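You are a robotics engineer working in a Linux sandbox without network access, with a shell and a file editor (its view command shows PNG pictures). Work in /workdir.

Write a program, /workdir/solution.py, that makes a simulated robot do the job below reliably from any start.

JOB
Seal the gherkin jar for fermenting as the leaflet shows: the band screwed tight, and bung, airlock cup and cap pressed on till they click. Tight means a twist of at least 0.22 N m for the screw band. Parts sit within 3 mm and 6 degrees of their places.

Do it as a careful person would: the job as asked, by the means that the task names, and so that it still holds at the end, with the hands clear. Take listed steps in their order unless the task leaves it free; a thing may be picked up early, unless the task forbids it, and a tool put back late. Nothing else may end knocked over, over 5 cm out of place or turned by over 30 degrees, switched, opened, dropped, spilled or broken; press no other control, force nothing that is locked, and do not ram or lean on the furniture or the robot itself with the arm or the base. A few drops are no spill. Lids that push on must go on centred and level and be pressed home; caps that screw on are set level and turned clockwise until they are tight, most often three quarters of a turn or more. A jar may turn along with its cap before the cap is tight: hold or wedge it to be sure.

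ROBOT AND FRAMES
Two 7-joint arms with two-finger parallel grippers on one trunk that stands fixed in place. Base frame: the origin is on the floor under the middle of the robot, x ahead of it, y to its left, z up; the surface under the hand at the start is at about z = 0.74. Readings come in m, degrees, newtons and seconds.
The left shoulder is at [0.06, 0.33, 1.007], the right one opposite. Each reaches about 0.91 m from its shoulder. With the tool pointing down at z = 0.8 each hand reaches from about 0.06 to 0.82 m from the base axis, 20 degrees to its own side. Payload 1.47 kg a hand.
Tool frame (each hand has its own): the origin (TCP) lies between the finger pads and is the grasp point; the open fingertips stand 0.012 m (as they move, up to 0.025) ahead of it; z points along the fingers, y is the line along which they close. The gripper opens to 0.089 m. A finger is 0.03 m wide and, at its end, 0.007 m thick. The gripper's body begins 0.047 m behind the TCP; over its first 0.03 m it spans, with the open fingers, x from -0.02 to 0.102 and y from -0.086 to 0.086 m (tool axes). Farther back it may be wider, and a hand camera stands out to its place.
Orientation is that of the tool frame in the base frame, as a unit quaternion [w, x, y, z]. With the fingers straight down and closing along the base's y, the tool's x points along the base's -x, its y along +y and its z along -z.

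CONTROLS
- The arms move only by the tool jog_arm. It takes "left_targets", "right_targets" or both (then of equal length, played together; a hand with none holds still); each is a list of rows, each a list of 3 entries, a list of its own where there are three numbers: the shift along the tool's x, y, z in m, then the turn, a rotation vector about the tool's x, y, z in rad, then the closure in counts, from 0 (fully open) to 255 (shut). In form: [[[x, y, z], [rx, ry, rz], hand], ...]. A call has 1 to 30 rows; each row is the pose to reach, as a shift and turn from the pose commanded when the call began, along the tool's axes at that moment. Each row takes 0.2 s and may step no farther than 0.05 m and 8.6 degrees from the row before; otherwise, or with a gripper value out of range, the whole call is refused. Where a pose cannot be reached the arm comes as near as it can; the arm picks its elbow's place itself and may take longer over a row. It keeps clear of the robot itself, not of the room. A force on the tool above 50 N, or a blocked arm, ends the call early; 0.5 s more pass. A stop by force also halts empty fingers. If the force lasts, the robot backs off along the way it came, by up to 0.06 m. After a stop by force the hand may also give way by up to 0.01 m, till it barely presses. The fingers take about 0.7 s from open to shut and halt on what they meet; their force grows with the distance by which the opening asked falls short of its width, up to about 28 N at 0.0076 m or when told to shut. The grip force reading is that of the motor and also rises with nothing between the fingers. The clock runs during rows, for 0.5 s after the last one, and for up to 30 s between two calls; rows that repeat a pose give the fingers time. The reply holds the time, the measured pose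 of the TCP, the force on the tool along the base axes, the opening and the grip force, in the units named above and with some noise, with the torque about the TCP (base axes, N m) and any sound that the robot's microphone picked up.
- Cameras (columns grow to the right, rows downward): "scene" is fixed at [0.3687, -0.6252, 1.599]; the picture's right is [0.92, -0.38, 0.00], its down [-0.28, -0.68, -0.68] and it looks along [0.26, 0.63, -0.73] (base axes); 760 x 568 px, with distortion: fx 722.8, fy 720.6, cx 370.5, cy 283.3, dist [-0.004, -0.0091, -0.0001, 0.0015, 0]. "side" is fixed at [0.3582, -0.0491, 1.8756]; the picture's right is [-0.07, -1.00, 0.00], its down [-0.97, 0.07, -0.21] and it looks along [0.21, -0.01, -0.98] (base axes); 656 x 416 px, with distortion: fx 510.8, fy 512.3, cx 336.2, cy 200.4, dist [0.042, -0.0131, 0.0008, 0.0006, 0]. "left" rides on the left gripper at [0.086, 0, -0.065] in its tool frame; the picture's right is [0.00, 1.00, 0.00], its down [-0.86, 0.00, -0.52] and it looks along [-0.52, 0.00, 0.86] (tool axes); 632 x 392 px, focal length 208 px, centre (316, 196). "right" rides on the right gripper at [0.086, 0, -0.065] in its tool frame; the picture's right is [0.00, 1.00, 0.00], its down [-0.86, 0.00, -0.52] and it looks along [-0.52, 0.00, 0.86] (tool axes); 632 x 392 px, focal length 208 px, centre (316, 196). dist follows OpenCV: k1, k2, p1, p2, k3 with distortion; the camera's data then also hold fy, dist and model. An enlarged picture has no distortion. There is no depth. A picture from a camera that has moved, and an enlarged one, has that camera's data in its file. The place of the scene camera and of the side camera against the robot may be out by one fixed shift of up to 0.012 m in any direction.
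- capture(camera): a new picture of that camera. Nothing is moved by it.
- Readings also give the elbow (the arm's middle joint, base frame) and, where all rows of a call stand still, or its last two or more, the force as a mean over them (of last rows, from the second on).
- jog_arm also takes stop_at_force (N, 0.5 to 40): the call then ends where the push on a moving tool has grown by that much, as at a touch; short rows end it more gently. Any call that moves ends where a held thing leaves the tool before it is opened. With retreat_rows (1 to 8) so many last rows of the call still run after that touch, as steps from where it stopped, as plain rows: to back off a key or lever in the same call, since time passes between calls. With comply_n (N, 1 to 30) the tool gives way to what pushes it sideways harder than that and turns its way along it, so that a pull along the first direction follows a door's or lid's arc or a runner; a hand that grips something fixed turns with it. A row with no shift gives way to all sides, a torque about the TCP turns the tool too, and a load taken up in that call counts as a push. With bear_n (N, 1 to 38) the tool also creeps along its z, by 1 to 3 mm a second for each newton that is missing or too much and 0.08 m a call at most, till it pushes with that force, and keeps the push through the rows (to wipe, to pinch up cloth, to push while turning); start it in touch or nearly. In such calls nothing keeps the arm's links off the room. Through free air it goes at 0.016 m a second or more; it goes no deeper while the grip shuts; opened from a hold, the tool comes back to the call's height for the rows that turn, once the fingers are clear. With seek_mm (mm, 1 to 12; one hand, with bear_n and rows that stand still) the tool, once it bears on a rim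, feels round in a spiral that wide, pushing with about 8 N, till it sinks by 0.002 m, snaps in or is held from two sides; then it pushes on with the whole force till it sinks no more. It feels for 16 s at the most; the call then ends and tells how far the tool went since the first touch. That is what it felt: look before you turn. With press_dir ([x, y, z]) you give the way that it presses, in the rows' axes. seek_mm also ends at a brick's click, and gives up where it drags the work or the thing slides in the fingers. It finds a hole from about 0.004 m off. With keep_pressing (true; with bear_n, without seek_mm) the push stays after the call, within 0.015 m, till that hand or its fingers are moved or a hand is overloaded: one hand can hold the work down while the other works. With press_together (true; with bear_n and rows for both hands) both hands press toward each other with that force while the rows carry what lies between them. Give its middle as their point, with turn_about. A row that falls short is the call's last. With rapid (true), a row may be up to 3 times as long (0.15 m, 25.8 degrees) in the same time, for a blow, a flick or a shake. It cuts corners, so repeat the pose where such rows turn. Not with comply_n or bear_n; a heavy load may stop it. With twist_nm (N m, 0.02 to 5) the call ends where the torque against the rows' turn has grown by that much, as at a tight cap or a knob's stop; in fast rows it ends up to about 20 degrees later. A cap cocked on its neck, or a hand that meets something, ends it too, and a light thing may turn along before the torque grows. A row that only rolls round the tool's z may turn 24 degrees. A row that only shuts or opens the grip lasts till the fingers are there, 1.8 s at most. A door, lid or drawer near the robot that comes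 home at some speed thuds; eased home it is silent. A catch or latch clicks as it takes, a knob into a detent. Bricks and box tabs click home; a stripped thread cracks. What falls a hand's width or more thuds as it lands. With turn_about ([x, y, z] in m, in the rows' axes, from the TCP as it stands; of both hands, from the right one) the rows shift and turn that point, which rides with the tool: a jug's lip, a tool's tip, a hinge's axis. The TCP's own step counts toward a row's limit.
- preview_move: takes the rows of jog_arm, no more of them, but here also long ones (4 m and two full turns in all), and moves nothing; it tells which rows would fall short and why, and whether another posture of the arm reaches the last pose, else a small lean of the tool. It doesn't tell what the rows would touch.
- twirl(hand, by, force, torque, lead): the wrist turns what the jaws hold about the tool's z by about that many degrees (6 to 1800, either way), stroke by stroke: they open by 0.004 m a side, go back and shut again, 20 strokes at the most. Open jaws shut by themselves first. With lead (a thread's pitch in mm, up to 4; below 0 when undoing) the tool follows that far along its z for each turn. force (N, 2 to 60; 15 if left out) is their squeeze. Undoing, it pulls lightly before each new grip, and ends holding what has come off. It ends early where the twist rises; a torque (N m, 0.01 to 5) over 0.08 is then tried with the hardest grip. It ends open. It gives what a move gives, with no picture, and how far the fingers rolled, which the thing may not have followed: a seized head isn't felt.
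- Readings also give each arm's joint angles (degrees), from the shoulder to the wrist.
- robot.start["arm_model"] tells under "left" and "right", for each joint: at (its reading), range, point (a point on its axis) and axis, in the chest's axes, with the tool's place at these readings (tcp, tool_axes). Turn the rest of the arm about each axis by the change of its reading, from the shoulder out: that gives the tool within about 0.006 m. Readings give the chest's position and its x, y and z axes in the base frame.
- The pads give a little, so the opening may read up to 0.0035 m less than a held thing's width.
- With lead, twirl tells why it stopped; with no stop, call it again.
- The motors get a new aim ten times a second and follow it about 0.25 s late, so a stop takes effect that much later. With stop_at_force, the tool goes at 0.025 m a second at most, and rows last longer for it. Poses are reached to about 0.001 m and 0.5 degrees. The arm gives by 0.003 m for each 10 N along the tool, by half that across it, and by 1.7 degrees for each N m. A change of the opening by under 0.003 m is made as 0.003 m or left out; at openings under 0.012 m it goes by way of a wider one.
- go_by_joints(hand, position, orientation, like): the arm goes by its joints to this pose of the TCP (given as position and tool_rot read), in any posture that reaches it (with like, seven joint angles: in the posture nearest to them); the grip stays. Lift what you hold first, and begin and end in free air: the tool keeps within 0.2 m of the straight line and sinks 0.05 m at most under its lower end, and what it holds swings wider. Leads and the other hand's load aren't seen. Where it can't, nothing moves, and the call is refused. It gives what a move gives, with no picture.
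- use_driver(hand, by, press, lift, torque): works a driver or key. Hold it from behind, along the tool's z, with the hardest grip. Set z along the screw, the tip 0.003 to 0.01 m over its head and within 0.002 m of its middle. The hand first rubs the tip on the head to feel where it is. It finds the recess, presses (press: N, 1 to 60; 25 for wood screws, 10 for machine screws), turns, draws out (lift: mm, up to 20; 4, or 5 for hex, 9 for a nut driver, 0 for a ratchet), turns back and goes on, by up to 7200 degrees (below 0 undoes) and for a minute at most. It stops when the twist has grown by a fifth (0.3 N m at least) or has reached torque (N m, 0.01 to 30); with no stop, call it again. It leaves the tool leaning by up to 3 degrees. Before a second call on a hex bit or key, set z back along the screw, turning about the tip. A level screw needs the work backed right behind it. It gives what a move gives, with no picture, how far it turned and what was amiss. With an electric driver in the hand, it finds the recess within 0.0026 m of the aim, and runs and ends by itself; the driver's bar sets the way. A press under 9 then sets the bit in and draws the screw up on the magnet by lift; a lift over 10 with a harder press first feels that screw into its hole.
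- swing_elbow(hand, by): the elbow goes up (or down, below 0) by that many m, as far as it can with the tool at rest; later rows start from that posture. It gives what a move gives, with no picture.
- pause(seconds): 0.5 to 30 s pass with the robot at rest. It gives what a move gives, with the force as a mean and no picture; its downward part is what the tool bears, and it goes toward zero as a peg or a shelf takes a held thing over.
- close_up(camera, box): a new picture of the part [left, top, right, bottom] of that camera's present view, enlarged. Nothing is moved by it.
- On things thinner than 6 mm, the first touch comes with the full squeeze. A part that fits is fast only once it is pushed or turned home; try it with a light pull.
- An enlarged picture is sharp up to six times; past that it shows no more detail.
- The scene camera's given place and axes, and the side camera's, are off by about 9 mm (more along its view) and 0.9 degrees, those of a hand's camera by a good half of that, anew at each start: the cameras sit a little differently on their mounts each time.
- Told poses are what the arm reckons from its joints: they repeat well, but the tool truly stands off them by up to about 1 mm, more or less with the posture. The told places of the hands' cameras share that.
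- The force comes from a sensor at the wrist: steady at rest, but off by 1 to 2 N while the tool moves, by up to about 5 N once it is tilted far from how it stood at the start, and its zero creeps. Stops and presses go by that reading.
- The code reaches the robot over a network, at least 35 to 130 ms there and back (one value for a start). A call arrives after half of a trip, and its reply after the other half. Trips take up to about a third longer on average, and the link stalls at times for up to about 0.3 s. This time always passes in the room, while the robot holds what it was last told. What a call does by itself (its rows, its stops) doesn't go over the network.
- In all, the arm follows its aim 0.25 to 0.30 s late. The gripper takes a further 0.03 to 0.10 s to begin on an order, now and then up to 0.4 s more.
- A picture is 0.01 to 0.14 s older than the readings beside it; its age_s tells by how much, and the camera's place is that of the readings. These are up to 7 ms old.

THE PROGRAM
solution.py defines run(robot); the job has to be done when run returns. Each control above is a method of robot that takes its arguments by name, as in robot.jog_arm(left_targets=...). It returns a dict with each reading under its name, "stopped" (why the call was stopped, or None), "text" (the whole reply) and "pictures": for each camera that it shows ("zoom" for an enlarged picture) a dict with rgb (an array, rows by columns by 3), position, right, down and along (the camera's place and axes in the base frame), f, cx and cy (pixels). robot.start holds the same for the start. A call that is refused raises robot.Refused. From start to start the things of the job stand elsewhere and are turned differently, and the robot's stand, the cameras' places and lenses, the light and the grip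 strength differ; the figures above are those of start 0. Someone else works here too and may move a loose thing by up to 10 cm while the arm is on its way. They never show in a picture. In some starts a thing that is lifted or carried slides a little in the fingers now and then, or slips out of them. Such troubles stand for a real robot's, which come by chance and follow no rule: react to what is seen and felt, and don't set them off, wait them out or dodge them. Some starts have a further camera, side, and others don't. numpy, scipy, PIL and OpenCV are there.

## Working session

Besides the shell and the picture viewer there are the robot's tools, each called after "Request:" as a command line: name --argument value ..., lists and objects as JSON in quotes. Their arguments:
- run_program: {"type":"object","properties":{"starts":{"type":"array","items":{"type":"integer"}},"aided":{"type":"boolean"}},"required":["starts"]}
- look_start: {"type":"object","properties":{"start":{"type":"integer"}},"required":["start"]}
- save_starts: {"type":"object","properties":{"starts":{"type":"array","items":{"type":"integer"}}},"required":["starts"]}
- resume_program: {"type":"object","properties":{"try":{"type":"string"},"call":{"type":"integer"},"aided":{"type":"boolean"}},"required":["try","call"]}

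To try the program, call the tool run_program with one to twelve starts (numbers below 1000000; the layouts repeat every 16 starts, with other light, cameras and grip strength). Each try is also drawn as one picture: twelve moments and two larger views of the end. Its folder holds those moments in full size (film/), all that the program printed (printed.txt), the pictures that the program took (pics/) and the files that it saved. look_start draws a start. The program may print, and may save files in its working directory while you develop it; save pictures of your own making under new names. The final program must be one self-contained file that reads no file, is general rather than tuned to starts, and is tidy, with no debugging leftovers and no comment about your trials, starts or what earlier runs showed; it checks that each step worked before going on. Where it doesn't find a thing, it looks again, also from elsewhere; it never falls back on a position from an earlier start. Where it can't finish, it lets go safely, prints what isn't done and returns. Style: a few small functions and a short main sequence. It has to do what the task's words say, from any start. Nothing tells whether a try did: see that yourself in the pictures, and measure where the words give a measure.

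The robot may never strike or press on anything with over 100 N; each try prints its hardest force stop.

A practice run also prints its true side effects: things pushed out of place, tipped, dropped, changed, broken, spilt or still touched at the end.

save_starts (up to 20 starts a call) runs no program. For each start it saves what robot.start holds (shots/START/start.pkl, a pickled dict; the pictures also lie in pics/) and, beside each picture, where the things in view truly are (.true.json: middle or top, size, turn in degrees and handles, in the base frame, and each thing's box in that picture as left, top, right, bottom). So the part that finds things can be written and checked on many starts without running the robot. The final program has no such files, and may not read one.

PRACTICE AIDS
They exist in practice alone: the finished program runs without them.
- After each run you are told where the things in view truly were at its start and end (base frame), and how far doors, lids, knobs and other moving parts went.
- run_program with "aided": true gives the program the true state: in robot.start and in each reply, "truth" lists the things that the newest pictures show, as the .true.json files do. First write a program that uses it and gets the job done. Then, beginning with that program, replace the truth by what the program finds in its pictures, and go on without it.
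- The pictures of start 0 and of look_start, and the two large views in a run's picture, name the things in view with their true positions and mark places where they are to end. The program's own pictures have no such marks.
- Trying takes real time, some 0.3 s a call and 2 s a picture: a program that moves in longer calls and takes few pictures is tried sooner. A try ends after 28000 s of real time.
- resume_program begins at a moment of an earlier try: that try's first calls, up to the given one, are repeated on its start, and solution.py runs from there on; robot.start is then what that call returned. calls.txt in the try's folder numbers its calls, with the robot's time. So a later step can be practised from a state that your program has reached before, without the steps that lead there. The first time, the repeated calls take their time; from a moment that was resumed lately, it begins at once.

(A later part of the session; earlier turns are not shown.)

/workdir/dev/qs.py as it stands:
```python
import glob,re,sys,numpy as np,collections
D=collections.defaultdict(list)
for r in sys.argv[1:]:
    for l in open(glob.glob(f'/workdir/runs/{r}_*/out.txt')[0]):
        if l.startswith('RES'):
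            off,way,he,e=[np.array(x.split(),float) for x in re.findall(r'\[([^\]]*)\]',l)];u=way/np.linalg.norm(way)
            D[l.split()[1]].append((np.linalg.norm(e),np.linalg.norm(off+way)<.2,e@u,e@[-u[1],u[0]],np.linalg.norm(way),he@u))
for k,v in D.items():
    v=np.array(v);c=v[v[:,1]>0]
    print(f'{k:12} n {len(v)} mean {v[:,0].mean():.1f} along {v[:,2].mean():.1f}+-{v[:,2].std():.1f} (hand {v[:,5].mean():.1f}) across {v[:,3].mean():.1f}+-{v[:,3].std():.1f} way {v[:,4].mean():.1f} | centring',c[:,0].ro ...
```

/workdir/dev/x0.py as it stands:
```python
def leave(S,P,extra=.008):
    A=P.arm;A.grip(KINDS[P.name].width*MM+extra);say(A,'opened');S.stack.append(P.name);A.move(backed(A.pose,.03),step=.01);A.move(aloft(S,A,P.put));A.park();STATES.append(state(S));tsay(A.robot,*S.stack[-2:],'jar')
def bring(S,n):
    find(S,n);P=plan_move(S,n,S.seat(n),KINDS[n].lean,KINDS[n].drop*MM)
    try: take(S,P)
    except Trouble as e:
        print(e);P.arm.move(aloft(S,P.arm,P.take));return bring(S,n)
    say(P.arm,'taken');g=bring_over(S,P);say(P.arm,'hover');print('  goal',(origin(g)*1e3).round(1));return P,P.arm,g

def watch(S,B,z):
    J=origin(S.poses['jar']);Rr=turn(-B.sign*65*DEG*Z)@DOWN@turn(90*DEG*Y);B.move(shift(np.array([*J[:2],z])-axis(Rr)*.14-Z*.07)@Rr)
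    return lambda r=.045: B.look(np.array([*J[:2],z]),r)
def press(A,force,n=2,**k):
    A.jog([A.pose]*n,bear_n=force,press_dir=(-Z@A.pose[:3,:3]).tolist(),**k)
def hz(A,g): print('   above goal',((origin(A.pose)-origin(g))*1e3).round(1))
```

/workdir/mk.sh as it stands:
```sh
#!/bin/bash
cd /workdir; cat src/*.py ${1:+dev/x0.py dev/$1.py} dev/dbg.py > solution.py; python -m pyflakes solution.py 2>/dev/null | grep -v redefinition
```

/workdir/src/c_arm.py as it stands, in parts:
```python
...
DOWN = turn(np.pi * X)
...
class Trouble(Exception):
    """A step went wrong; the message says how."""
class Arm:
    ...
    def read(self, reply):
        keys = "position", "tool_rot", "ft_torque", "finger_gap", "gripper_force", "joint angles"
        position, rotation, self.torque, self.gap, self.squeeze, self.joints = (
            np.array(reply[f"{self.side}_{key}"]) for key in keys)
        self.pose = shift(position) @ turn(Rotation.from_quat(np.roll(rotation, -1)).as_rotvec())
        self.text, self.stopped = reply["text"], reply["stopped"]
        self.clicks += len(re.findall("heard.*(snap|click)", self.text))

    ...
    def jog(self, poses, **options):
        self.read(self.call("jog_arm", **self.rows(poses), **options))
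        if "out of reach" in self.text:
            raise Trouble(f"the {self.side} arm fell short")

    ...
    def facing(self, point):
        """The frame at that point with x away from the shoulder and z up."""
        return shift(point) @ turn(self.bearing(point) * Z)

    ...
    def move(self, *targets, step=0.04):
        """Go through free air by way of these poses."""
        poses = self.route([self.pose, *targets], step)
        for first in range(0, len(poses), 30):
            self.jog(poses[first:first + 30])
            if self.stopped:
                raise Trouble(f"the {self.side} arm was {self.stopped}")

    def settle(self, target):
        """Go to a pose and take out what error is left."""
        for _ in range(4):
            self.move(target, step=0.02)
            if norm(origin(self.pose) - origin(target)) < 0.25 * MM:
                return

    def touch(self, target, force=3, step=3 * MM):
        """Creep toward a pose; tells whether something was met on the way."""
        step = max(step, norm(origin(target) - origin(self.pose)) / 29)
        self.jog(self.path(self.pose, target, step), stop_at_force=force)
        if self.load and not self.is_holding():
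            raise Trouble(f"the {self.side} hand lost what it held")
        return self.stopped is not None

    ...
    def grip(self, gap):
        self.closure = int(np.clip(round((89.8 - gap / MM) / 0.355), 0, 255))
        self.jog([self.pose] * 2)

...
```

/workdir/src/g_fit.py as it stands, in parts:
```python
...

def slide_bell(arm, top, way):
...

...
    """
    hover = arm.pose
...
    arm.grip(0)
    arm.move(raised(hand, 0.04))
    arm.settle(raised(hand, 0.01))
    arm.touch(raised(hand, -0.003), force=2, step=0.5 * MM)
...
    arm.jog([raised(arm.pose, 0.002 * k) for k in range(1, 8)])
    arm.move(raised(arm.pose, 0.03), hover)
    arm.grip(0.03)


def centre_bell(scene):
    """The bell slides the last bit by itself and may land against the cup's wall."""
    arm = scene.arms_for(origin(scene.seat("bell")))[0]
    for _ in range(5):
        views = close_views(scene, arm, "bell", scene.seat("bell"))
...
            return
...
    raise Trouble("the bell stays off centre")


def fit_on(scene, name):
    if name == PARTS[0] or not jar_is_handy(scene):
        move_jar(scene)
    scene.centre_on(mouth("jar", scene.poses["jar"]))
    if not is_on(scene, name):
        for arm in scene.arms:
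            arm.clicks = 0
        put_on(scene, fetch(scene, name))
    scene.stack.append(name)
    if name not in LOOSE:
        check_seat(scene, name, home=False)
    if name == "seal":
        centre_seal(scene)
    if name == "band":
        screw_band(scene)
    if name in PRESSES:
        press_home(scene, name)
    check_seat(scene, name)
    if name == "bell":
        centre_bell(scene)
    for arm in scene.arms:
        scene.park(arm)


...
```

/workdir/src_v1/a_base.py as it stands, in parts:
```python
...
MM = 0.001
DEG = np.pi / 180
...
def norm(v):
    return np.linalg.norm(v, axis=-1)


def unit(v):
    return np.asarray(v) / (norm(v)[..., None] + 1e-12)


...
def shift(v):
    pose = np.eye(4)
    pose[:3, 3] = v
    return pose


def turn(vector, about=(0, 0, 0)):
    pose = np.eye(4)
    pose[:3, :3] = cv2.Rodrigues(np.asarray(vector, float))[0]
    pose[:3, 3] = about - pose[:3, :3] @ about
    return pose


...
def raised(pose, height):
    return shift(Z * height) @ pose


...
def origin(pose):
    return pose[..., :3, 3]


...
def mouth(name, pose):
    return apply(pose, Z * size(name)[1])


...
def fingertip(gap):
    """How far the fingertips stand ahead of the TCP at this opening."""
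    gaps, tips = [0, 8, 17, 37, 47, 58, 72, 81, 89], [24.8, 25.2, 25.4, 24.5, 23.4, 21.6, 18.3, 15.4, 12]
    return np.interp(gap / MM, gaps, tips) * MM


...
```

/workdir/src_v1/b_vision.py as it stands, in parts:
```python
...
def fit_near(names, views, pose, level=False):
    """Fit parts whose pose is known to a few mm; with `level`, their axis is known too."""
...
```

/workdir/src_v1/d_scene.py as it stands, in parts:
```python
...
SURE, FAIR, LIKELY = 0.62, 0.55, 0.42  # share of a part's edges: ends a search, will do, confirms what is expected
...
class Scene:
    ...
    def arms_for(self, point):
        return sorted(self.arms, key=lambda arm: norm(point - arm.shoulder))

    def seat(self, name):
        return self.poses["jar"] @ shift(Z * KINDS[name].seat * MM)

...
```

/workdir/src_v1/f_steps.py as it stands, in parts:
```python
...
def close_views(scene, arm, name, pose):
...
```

Request:
resume_program --try "065_start73" --call 679 --aided true

```text
start 73: the program ran to its end; ended at 1971 s after 539 calls; force stops 0; side effects: none; picture: runs/072_start73/film.png
truly, at the start (base frame, m): gherkin jar middle [0.682, -0.017, 0.829], turned 167.0 degrees; pickle weight middle [0.513, 0.271, 0.759], turned -65.0 degrees; rubber jar seal middle [0.492, 0.171, 0.745], turned -108.0 degrees; holed jar lid middle [0.801, -0.032, 0.757], turned -117.0 degrees; airlock bell middle [0.736, -0.304, 0.777], turned -107.0 degrees; screw band middle [0.794, 0.212, 0.76], turned 16.0 degrees; rubber bung middle [0.534, -0.372, 0.75], turned -29.0 degrees; airlock cup middle [0.669, 0.154, 0.771], turned -38.0 degrees; airlock cap middle [0.499, -0.254, 0.747], turned -28.0 degrees; pickling board middle [0.657, -0.027, 0.755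], turned -90.0 degrees
truly, at the end (base frame, m): gherkin jar middle [0.616, -0.008, 0.829], turned 166.0 degrees; holed jar lid middle [0.617, -0.008, 0.911], turned -105.0 degrees; airlock bell middle [0.616, -0.008, 0.969], turned 61.0 degrees; screw band middle [0.616, -0.008, 0.903], turned 166.0 degrees; rubber bung middle [0.617, -0.008, 0.921], turned -3.0 degrees; airlock cup middle [0.617, -0.008, 0.956], turned 170.0 degrees; airlock cap middle [0.499, -0.254, 0.747], turned -28.0 degrees; pickling board middle [0.657, -0.027, 0.755], turned -90.0 degrees
shutwig [0.8 1.  0.5 0.7 1.4 0.8 0.8 0.8 0.2 0.6]
shutnow [1.  1.1 0.5 0.4 0.8 1.3 0.8 0.8 0.8 0.6]
zerowig [0.3 0.3 0.6 0.6 0.2 0.9 0.3 0.5 1.4 0.9]
```

```bash
cd /workdir && python dev/qs.py 071 072; grep -h RES runs/07[12]*/out.txt | grep -E "shutwig|STOP" | cut -c5-
```

```text
shutwig      n 20 mean 0.7 along -0.3+-0.4 (hand -0.1) across -0.0+-0.6 way 2.1 | centring [0.6 0.6 0.8 0.6 0.8 0.8 0.5 1.4 0.7 0.8 0.6]
shutnow      n 20 mean 0.8 along -0.3+-0.6 (hand 0.0) across -0.2+-0.5 way 2.2 | centring [0.6 1.2 0.6 0.8 0.9 1.1 0.4 1.2 0.8 0.6]
zerowig      n 20 mean 0.7 along -0.1+-0.5 (hand -0.0) across -0.1+-0.5 way 2.3 | centring [0.7 0.2 1.1 1.2 0.8 0.3 0.6 0.9 0.5 0.9]
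shutwig off [-0.5  1.3] way [ 0.5 -1.3] g 0.0 F 2.1 2.9 hand err [0.4 0.5] err [0.4 0.5]
shutwig off [0.4 0.5] way [1.6 0.3] g 0.0 F 3.2 3.8 hand err [0.2 0.2] err [-0.2  0.3]
shutwig off [1.9 1.1] way [-1.9 -1.1] g 0.0 F 3.0 3.4 hand err [ 1.1 -0. ] err [0.5 0.4]
shutwig off [0.5 0.4] way [1.5 0.4] g 0.0 F 2.1 2.8 hand err [0.9 0.5] err [0.5 0.5]
shutwig off [2.6 1.3] way [-2.6 -1.3] g 0.0 F 2.3 2.5 hand err [-0.3  0.7] err [0.6 0.6]
shutwig off [0.6 0.6] way [-2.8 -0.2] g 0.0 F 2.0 3.1 hand err [-0.2 -0.3] err [ 0.  -0.2]
shutwig off [-2.2  0.2] way [ 2.2 -0.2] g 0.0 F 2.3 2.4 hand err [0.3 0.3] err [0.1 0.6]
shutwig off [0.1 0.6] way [-2.2 -0. ] g 0.0 F 1.9 2.8 hand err [0.3 0.1] err [0.9 0.2]
shutwig off [-1.3  0.8] way [ 1.3 -0.8] g 0.0 F 2.0 2.1 hand err [0.  0.3] err [0.2 0.8]
shutwig off [0.2 0.8] way [ 2.  -0.4] g 0.0 F 1.6 2.5 hand err [ 0.4 -0. ] err [ 0.2 -0.2]
shutwig off [ 0.1 -1.5] way [-0.1  1.5] g 0.0 F 3.2 3.7 hand err [-0.2  0.1] err [-0.6 -0.5]
shutwig off [-0.6 -0.5] way [2.6 1.3] g 0.0 F 2.7 3.2 hand err [-0.2 -1.3] err [-0.4 -1. ]
shutwig off [ 1.7 -0.2] way [-1.7  0.2] g 0.0 F 3.6 3.5 hand err [-0.3  0.5] err [-0.1  0.5]
shutwig off [-0.1  0.5] way [2.2 0.3] g 0.0 F 2.5 3.3 hand err [-0.8 -0.7] err [-0.4 -0.6]
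shutwig off [1.6 0.2] way [-1.6 -0.2] g 0.0 F 2.5 3.2 hand err [-0.1  1. ] err [-0.1  1.4]
shutwig off [-0.1  1.4] way [ 0.1 -1.4] g 0.0 F 2.5 3.1 hand err [-0.4  0.2] err [-0.2  0.7]
shutwig off [-0.2  0.7] way [ 2.1 -1.8] g 0.0 F 2.8 3.3 hand err [-0.4  1. ] err [-0.2  0.8]
shutwig off [ 1.7 -0.2] way [-1.7  0.2] g 0.0 F 2.5 3.6 hand err [-0.1  0.3] err [0.6 0.6]
shutwig off [0.6 0.6] way [-2.3 -2. ] g 0.0 F 2.7 3.6 hand err [0.  0.2] err [0.1 0.1]
shutwig off [-1.6 -1.3] way [1.6 1.3] g 0.0 F 2.6 3.6 hand err [-1.  -0.1] err [-0.5  0.3]
```

```bash
cd /workdir && python - <<'E'
import glob
f,=[f for f in glob.glob('src/*.py') if 'def slide_bell' in open(f).read()]
s=open(f).read()
a,b=s.index('def slide_bell'),s.index('def fit_on')
s=s[:a]+'''def slide_bell(arm, top, way):
    """Reach into the cup with a corner of the shut fingers and drag the bell by its top.

    Turning it to and fro meanwhile makes it slide rather than tip.
    """
    hover = arm.pose
    hand = arm.facing(top + way / 2) @ DOWN @ turn(45 * DEG * Y) @ shift([0.0155, 0, -fingertip(0)])
    drag = [shift(min(k / 18, 1) * way) @ turn(15 * DEG * np.sin(min(k / 12, 2) * np.pi) * Z, top)
            for k in range(1, 27)]
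    arm.grip(0)
    arm.move(raised(hand, 0.04))
    arm.settle(raised(hand, 0.01))
    arm.touch(raised(hand, -0.003), force=2, step=0.5 * MM)
    arm.jog([raised(arm.pose, -MM)] * 3)
    arm.jog([step @ arm.pose for step in drag])
    arm.jog([raised(arm.pose, 0.002 * k) for k in range(1, 8)])
    arm.move(raised(arm.pose, 0.03), hover)
    arm.grip(0.03)


def centre_bell(scene):
    """The bell slides the last bit by itself and may land against the cup's wall."""
    arm = scene.arms_for(origin(scene.seat("bell")))[0]
    for _ in range(5):
        views = close_views(scene, arm, "bell", scene.seat("bell"))
        bell, cup = (fit_near([name], views, scene.seat(name), level=True) for name in ("bell", "cup"))
        if min(bell.share, cup.share) < LIKELY:
            raise Trouble("the bell isn't to be seen in the cup")
        top = mouth("bell", bell.pose)
        way = (mouth("cup", cup.pose) - top) * [1, 1, 0]
        if norm(way) < 1.4 * MM:
            return
        slide_bell(arm, top, unit(way) * min(norm(way), 3.5 * MM))
    raise Trouble("the bell stays off centre")


'''+s[b:]
open(f,'w').write(s)
E
./mk.sh
```

```text
(no output)
```

Request:
run_program --starts '[2006,1017,122,128,142,3017,3019,3020,3022,3027,3029,3031]' --aided true

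```text
start 2006: the program ran to its end; ended at 1071 s after 709 calls; force stops 0; side effects: none; picture: runs/073_start2006/film.png
truly, at the start (base frame, m): gherkin jar middle [0.67, 0.037, 0.829], turned -107.0 degrees; pickle weight middle [0.496, 0.229, 0.751], turned -68.0 degrees; rubber jar seal middle [0.604, 0.303, 0.759], turned -147.0 degrees; holed jar lid middle [0.751, 0.137, 0.764], turned 90.0 degrees; airlock bell middle [0.75, -0.159, 0.777], turned 76.0 degrees; screw band middle [0.769, 0.378, 0.763], turned 13.0 degrees; rubber bung middle [0.502, -0.079, 0.75], turned -147.0 degrees; airlock cup middle [0.766, -0.024, 0.771], turned 106.0 degrees; airlock cap middle [0.501, 0.11, 0.747], turned -170.0 degrees; pickling board middle [0.66, 0.1, 0.755], turned -90.0 degrees
truly, at the end (base frame, m): gherkin jar middle [0.591, 0.039, 0.829], turned -107.0 degrees; pickle weight middle [0.591, 0.039, 0.889], turned -88.0 degrees; holed jar lid middle [0.592, 0.039, 0.911], turned 79.0 degrees; airlock bell middle [0.591, 0.039, 0.969], turned 99.0 degrees; screw band middle [0.591, 0.039, 0.903], turned 158.0 degrees; rubber bung middle [0.592, 0.039, 0.921], turned -158.0 degrees; airlock cup middle [0.592, 0.038, 0.956], turned 152.0 degrees; airlock cap middle [0.592, 0.038, 0.993], turned 177.0 degrees

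start 1017: the program ran to its end; ended at 1329 s after 861 calls; force stops 0; side effects: none; picture: runs/073_start1017/film.png
truly, at the start (base frame, m): gherkin jar middle [0.682, -0.017, 0.829], turned 167.0 degrees; pickle weight middle [0.513, 0.271, 0.759], turned -65.0 degrees; rubber jar seal middle [0.492, 0.171, 0.745], turned -108.0 degrees; holed jar lid middle [0.801, -0.032, 0.757], turned -117.0 degrees; airlock bell middle [0.736, -0.304, 0.777], turned -107.0 degrees; screw band middle [0.794, 0.212, 0.76], turned 16.0 degrees; rubber bung middle [0.534, -0.372, 0.75], turned -29.0 degrees; airlock cup middle [0.669, 0.154, 0.771], turned -38.0 degrees; airlock cap middle [0.499, -0.254, 0.747], turned -28.0 degrees; pickling board middle [0.657, -0.027, 0.755], turned -90.0 degrees
truly, at the end (base frame, m): gherkin jar middle [0.612, -0.011, 0.829], turned 167.0 degrees; pickle weight middle [0.61, -0.012, 0.889], turned -76.0 degrees; rubber jar seal middle [0.612, -0.011, 0.902], turned -134.0 degrees; holed jar lid middle [0.612, -0.01, 0.911], turned -99.0 degrees; airlock bell middle [0.612, -0.011, 0.969], turned -73.0 degrees; screw band middle [0.612, -0.011, 0.903], turned 117.0 degrees; rubber bung middle [0.612, -0.01, 0.921], turned -13.0 degrees; airlock cup middle [0.611, -0.01, 0.956], turned -177.0 degrees; airlock cap middle [0.611, -0.01, 0.993], turned -5.0 degrees

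start 122: the program ran to its end; ended at 1223 s after 834 calls; force stops 1, the hardest at 50 N; side effects: none; picture: runs/073_start122/film.png
truly, at the start (base frame, m): gherkin jar middle [0.689, -0.211, 0.829], turned -178.0 degrees; pickle weight middle [0.668, 0.129, 0.765], turned -122.0 degrees; rubber jar seal middle [0.564, 0.038, 0.754], turned -20.0 degrees; holed jar lid middle [0.754, 0.171, 0.764], turned 125.0 degrees; airlock bell middle [0.78, -0.317, 0.777], turned 47.0 degrees; screw band middle [0.791, 0.277, 0.759], turned -57.0 degrees; rubber bung middle [0.598, -0.116, 0.764], turned 178.0 degrees; airlock cup middle [0.859, 0.081, 0.759], turned 101.0 degrees; airlock cap middle [0.594, -0.25, 0.761], turned 151.0 degrees
truly, at the end (base frame, m): gherkin jar middle [0.632, -0.039, 0.829], turned -161.0 degrees; pickle weight middle [0.632, -0.039, 0.889], turned -143.0 degrees; rubber jar seal middle [0.632, -0.039, 0.902], turned 19.0 degrees; holed jar lid middle [0.632, -0.039, 0.911], turned 104.0 degrees; airlock bell middle [0.63, -0.039, 0.969], turned 73.0 degrees; screw band middle [0.632, -0.039, 0.903], turned 133.0 degrees; rubber bung middle [0.632, -0.039, 0.921], turned -106.0 degrees; airlock cup middle [0.632, -0.039, 0.956], turned 66.0 degrees; airlock cap middle [0.632, -0.039, 0.993], turned 171.0 degrees

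start 128: the program ran to its end; ended at 1096 s after 761 calls; force stops 1, the hardest at 50 N; side effects: none; picture: runs/073_start128/film.png
truly, at the start (base frame, m): gherkin jar middle [0.656, 0.032, 0.829], turned 86.0 degrees; pickle weight middle [0.6, 0.207, 0.765], turned -15.0 degrees; rubber jar seal middle [0.527, 0.163, 0.759], turned -168.0 degrees; holed jar lid middle [0.712, 0.223, 0.764], turned 60.0 degrees; airlock bell middle [0.718, -0.155, 0.777], turned 64.0 degrees; screw band middle [0.69, 0.408, 0.763], turned -91.0 degrees; rubber bung middle [0.556, -0.062, 0.764], turned 5.0 degrees; airlock cup middle [0.745, 0.097, 0.771], turned 161.0 degrees; airlock cap middle [0.507, 0.087, 0.756], turned -168.0 degrees
truly, at the end (base frame, m): gherkin jar middle [0.593, 0.056, 0.829], turned 85.0 degrees; pickle weight middle [0.593, 0.056, 0.889], turned -37.0 degrees; rubber jar seal middle [0.593, 0.056, 0.902], turned -152.0 degrees; holed jar lid middle [0.593, 0.056, 0.911], turned 40.0 degrees; airlock bell middle [0.592, 0.056, 0.969], turned 82.0 degrees; screw band middle [0.593, 0.056, 0.903], turned 45.0 degrees; rubber bung middle [0.593, 0.056, 0.921], turned 75.0 degrees; airlock cup middle [0.593, 0.056, 0.956], turned -169.0 degrees; airlock cap middle [0.593, 0.056, 0.993], turned 139.0 degrees

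start 142: the program ran to its end; ended at 961 s after 660 calls; force stops 0; side effects: none; picture: runs/073_start142/film.png
truly, at the start (base frame, m): gherkin jar middle [0.661, -0.003, 0.829], turned -13.0 degrees; pickle weight middle [0.55, 0.036, 0.765], turned -136.0 degrees; rubber jar seal middle [0.593, 0.259, 0.759], turned -22.0 degrees; holed jar lid middle [0.64, 0.16, 0.764], turned -1.0 degrees; airlock bell middle [0.699, -0.292, 0.777], turned 27.0 degrees; screw band middle [0.755, 0.238, 0.763], turned 30.0 degrees; rubber bung middle [0.599, -0.138, 0.764], turned 123.0 degrees; airlock cup middle [0.752, -0.146, 0.771], turned -66.0 degrees; airlock cap middle [0.515, -0.255, 0.761], turned 148.0 degrees
truly, at the end (base frame, m): gherkin jar middle [0.63, -0.034, 0.829], turned -13.0 degrees; pickle weight middle [0.63, -0.033, 0.889], turned 143.0 degrees; rubber jar seal middle [0.63, -0.034, 0.902], turned -94.0 degrees; holed jar lid middle [0.63, -0.034, 0.911], turned -13.0 degrees; airlock bell middle [0.63, -0.034, 0.969], turned 56.0 degrees; screw band middle [0.63, -0.034, 0.903], turned -178.0 degrees; rubber bung middle [0.63, -0.034, 0.921], turned 123.0 degrees; airlock cup middle [0.63, -0.034, 0.956], turned 173.0 degrees; airlock cap middle [0.63, -0.035, 0.993], turned 167.0 degrees

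start 3017: the program ran to its end; ended at 1869 s after 1079 calls; force stops 0; side effects: pickle seal is still touched; picture: runs/073_start3017/film.png
truly, at the start (base frame, m): gherkin jar middle [0.682, -0.017, 0.829], turned 167.0 degrees; pickle weight middle [0.513, 0.271, 0.759], turned -65.0 degrees; rubber jar seal middle [0.492, 0.171, 0.745], turned -108.0 degrees; holed jar lid middle [0.801, -0.032, 0.757], turned -117.0 degrees; airlock bell middle [0.736, -0.304, 0.777], turned -107.0 degrees; screw band middle [0.794, 0.212, 0.76], turned 16.0 degrees; rubber bung middle [0.534, -0.372, 0.75], turned -29.0 degrees; airlock cup middle [0.669, 0.154, 0.771], turned -38.0 degrees; airlock cap middle [0.499, -0.254, 0.747], turned -28.0 degrees; pickling board middle [0.657, -0.027, 0.755], turned -90.0 degrees
truly, at the end (base frame, m): gherkin jar middle [0.644, -0.102, 0.829], turned 158.0 degrees; pickle weight middle [0.645, -0.102, 0.889], turned -84.0 degrees; rubber jar seal middle [0.076, -0.092, 0.145], turned 14.0 degrees; holed jar lid middle [0.802, -0.032, 0.757], turned -117.0 degrees; airlock bell middle [0.736, -0.304, 0.777], turned -107.0 degrees; screw band middle [0.794, 0.212, 0.76], turned 16.0 degrees; rubber bung middle [0.534, -0.372, 0.75], turned -29.0 degrees; airlock cup middle [0.671, 0.152, 0.771], turned -41.0 degrees; airlock cap middle [0.499, -0.254, 0.747], turned -28.0 degrees

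start 3019: the program ran to its end; ended at 1088 s after 750 calls; force stops 0; side effects: none; picture: runs/073_start3019/film.png
truly, at the start (base frame, m): gherkin jar middle [0.643, 0.025, 0.829], turned -92.0 degrees; pickle weight middle [0.557, -0.132, 0.765], turned -177.0 degrees; rubber jar seal middle [0.585, 0.28, 0.759], turned 73.0 degrees; holed jar lid middle [0.701, 0.12, 0.764], turned 168.0 degrees; airlock bell middle [0.756, -0.319, 0.751], turned 176.0 degrees; screw band middle [0.761, 0.327, 0.762], turned -162.0 degrees; rubber bung middle [0.554, -0.003, 0.764], turned -123.0 degrees; airlock cup middle [0.74, 0.024, 0.771], turned 152.0 degrees; airlock cap middle [0.613, -0.21, 0.761], turned 178.0 degrees
truly, at the end (base frame, m): gherkin jar middle [0.591, 0.107, 0.829], turned -82.0 degrees; pickle weight middle [0.59, 0.106, 0.889], turned -156.0 degrees; rubber jar seal middle [0.591, 0.107, 0.902], turned 55.0 degrees; holed jar lid middle [0.591, 0.106, 0.911], turned 177.0 degrees; airlock bell middle [0.59, 0.107, 0.969], turned -48.0 degrees; screw band middle [0.591, 0.107, 0.903], turned -63.0 degrees; rubber bung middle [0.591, 0.106, 0.921], turned -72.0 degrees; airlock cup middle [0.591, 0.106, 0.956], turned 171.0 degrees; airlock cap middle [0.591, 0.106, 0.993], turned -151.0 degrees

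start 3020: the program ran to its end; ended at 1087 s after 736 calls; force stops 0; side effects: none; picture: runs/073_start3020/film.png
truly, at the start (base frame, m): gherkin jar middle [0.693, -0.132, 0.829], turned -173.0 degrees; pickle weight middle [0.532, -0.258, 0.751], turned -40.0 degrees; rubber jar seal middle [0.579, -0.151, 0.759], turned 76.0 degrees; holed jar lid middle [0.691, 0.111, 0.764], turned -129.0 degrees; airlock bell middle [0.772, -0.446, 0.751], turned -2.0 degrees; screw band middle [0.807, 0.149, 0.763], turned 58.0 degrees; rubber bung middle [0.548, 0.0, 0.75], turned -91.0 degrees; airlock cup middle [0.738, -0.281, 0.771], turned 86.0 degrees; airlock cap middle [0.638, -0.308, 0.761], turned 86.0 degrees
truly, at the end (base frame, m): gherkin jar middle [0.641, -0.067, 0.829], turned -173.0 degrees; pickle weight middle [0.642, -0.067, 0.889], turned -29.0 degrees; holed jar lid middle [0.641, -0.068, 0.911], turned -143.0 degrees; airlock bell middle [0.64, -0.069, 0.969], turned 106.0 degrees; screw band middle [0.641, -0.067, 0.903], turned -149.0 degrees; rubber bung middle [0.641, -0.068, 0.921], turned 178.0 degrees; airlock cup middle [0.641, -0.068, 0.956], turned 59.0 degrees; airlock cap middle [0.641, -0.069, 0.993], turned 127.0 degrees

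start 3022: the program ran to its end; ended at 638 s after 447 calls; force stops 0; side effects: none; picture: runs/073_start3022/film.png
truly, at the start (base frame, m): gherkin jar middle [0.661, -0.003, 0.829], turned -13.0 degrees; pickle weight middle [0.55, 0.036, 0.765], turned -136.0 degrees; rubber jar seal middle [0.593, 0.259, 0.759], turned -22.0 degrees; holed jar lid middle [0.64, 0.16, 0.764], turned -1.0 degrees; airlock bell middle [0.699, -0.292, 0.777], turned 27.0 degrees; screw band middle [0.755, 0.238, 0.763], turned 30.0 degrees; rubber bung middle [0.599, -0.138, 0.764], turned 123.0 degrees; airlock cup middle [0.752, -0.146, 0.771], turned -66.0 degrees; airlock cap middle [0.515, -0.255, 0.761], turned 148.0 degrees; pickling board middle [0.638, -0.031, 0.755], turned -93.0 degrees
truly, at the end (base frame, m): gherkin jar middle [0.628, -0.034, 0.829], turned -13.0 degrees; pickle weight middle [0.629, -0.033, 0.889], turned 143.0 degrees; rubber jar seal middle [0.384, 0.32, 0.745], turned 14.0 degrees; holed jar lid middle [0.64, 0.16, 0.764], turned -1.0 degrees; airlock bell middle [0.699, -0.292, 0.777], turned 27.0 degrees; screw band middle [0.755, 0.238, 0.763], turned 30.0 degrees; rubber bung middle [0.599, -0.138, 0.764], turned 123.0 degrees; airlock cup middle [0.755, -0.145, 0.771], turned 21.0 degrees; airlock cap middle [0.515, -0.255, 0.761], turned 148.0 degrees

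start 3027: the program ran to its end; ended at 1016 s after 709 calls; force stops 0; side effects: none; picture: runs/073_start3027/film.png
truly, at the start (base frame, m): gherkin jar middle [0.766, 0.051, 0.824], turned -5.0 degrees; pickle weight middle [0.447, 0.006, 0.751], turned 169.0 degrees; rubber jar seal middle [0.446, 0.219, 0.745], turned 177.0 degrees; holed jar lid middle [0.591, 0.056, 0.764], turned 130.0 degrees; airlock bell middle [0.617, -0.329, 0.763], turned -37.0 degrees; screw band middle [0.676, 0.271, 0.763], turned -128.0 degrees; rubber bung middle [0.509, -0.005, 0.764], turned 161.0 degrees; airlock cup middle [0.622, -0.209, 0.771], turned 158.0 degrees; airlock cap middle [0.561, -0.217, 0.761], turned 163.0 degrees; pickling board middle [0.61, 0.0, 0.755], turned -90.0 degrees
truly, at the end (base frame, m): gherkin jar middle [0.587, -0.058, 0.829], turned -27.0 degrees; pickle weight middle [0.588, -0.058, 0.889], turned 159.0 degrees; rubber jar seal middle [0.587, -0.058, 0.902], turned 144.0 degrees; holed jar lid middle [0.588, -0.058, 0.911], turned 107.0 degrees; airlock bell middle [0.588, -0.058, 0.969], turned -10.0 degrees; screw band middle [0.587, -0.058, 0.903], turned 18.0 degrees; rubber bung middle [0.588, -0.058, 0.921], turned -179.0 degrees; airlock cup middle [0.588, -0.058, 0.956], turned 142.0 degrees; airlock cap middle [0.587, -0.058, 0.993], turned -175.0 degrees

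start 3029: the program ran to its end; ended at 1441 s after 754 calls; force stops 0; side effects: pickle seal on the floor; picture: runs/073_start3029/film.png
truly, at the start (base frame, m): gherkin jar middle [0.632, -0.08, 0.829], turned 38.0 degrees; pickle weight middle [0.5, -0.087, 0.765], turned 16.0 degrees; rubber jar seal middle [0.509, 0.051, 0.759], turned 80.0 degrees; holed jar lid middle [0.673, 0.054, 0.764], turned -111.0 degrees; airlock bell middle [0.713, -0.317, 0.777], turned 164.0 degrees; screw band middle [0.641, 0.209, 0.763], turned -113.0 degrees; rubber bung middle [0.492, -0.253, 0.764], turned -12.0 degrees; airlock cup middle [0.611, -0.189, 0.771], turned 21.0 degrees; airlock cap middle [0.534, -0.408, 0.747], turned -18.0 degrees
truly, at the end (base frame, m): gherkin jar middle [0.597, -0.069, 0.829], turned 48.0 degrees; pickle weight middle [0.597, -0.069, 0.889], turned -114.0 degrees; rubber jar seal middle [0.285, 0.338, 0.005], turned 39.0 degrees; holed jar lid middle [0.673, 0.054, 0.764], turned -111.0 degrees; airlock bell middle [0.713, -0.317, 0.777], turned 164.0 degrees; screw band middle [0.641, 0.209, 0.763], turned -113.0 degrees; rubber bung middle [0.492, -0.253, 0.764], turned -12.0 degrees; airlock cup middle [0.613, -0.192, 0.771], turned -67.0 degrees; airlock cap middle [0.534, -0.408, 0.747], turned -18.0 degrees

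start 3031: the program ran to its end; ended at 977 s after 653 calls; force stops 0; side effects: none; picture: runs/073_start3031/film.png
truly, at the start (base frame, m): gherkin jar middle [0.645, 0.056, 0.829], turned -90.0 degrees; pickle weight middle [0.576, -0.161, 0.765], turned -5.0 degrees; rubber jar seal middle [0.572, 0.164, 0.759], turned 3.0 degrees; holed jar lid middle [0.764, -0.002, 0.764], turned -145.0 degrees; airlock bell middle [0.724, -0.241, 0.777], turned -61.0 degrees; screw band middle [0.692, 0.375, 0.757], turned -2.0 degrees; rubber bung middle [0.517, 0.038, 0.75], turned 169.0 degrees; airlock cup middle [0.764, -0.177, 0.771], turned -143.0 degrees; airlock cap middle [0.62, -0.252, 0.757], turned -14.0 degrees
truly, at the end (base frame, m): gherkin jar middle [0.6, -0.003, 0.829], turned -91.0 degrees; pickle weight middle [0.6, -0.003, 0.889], turned 3.0 degrees; rubber jar seal middle [0.6, -0.003, 0.902], turned -23.0 degrees; holed jar lid middle [0.601, -0.003, 0.911], turned -143.0 degrees; airlock bell middle [0.6, -0.003, 0.969], turned -46.0 degrees; screw band middle [0.6, -0.003, 0.903], turned 65.0 degrees; rubber bung middle [0.601, -0.003, 0.921], turned -32.0 degrees; airlock cup middle [0.601, -0.003, 0.956], turned 162.0 degrees; airlock cap middle [0.6, -0.003, 0.993], turned -55.0 degrees
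```

```bash
cd /workdir && ls && wc -l src/*.py && ls runs | tail -20
```

```text
dev
final_v1.py
mk.sh
pics
runs
shots
solution.py
src
src_v1
start0
t1.py
  225 src/a_base.py
  227 src/b_vision.py
  214 src/c_arm.py
  221 src/d_scene.py
  204 src/e_plan.py
  217 src/f_steps.py
  327 src/g_fit.py
 1635 total
065_start73
066_start2006
067_start1017
068_start73
069_start73
070_start2006
071_start2006
072_start73
073_start1017
073_start122
073_start128
073_start142
073_start2006
073_start3017
073_start3019
073_start3020
073_start3022
073_start3027
073_start3029
073_start3031
```

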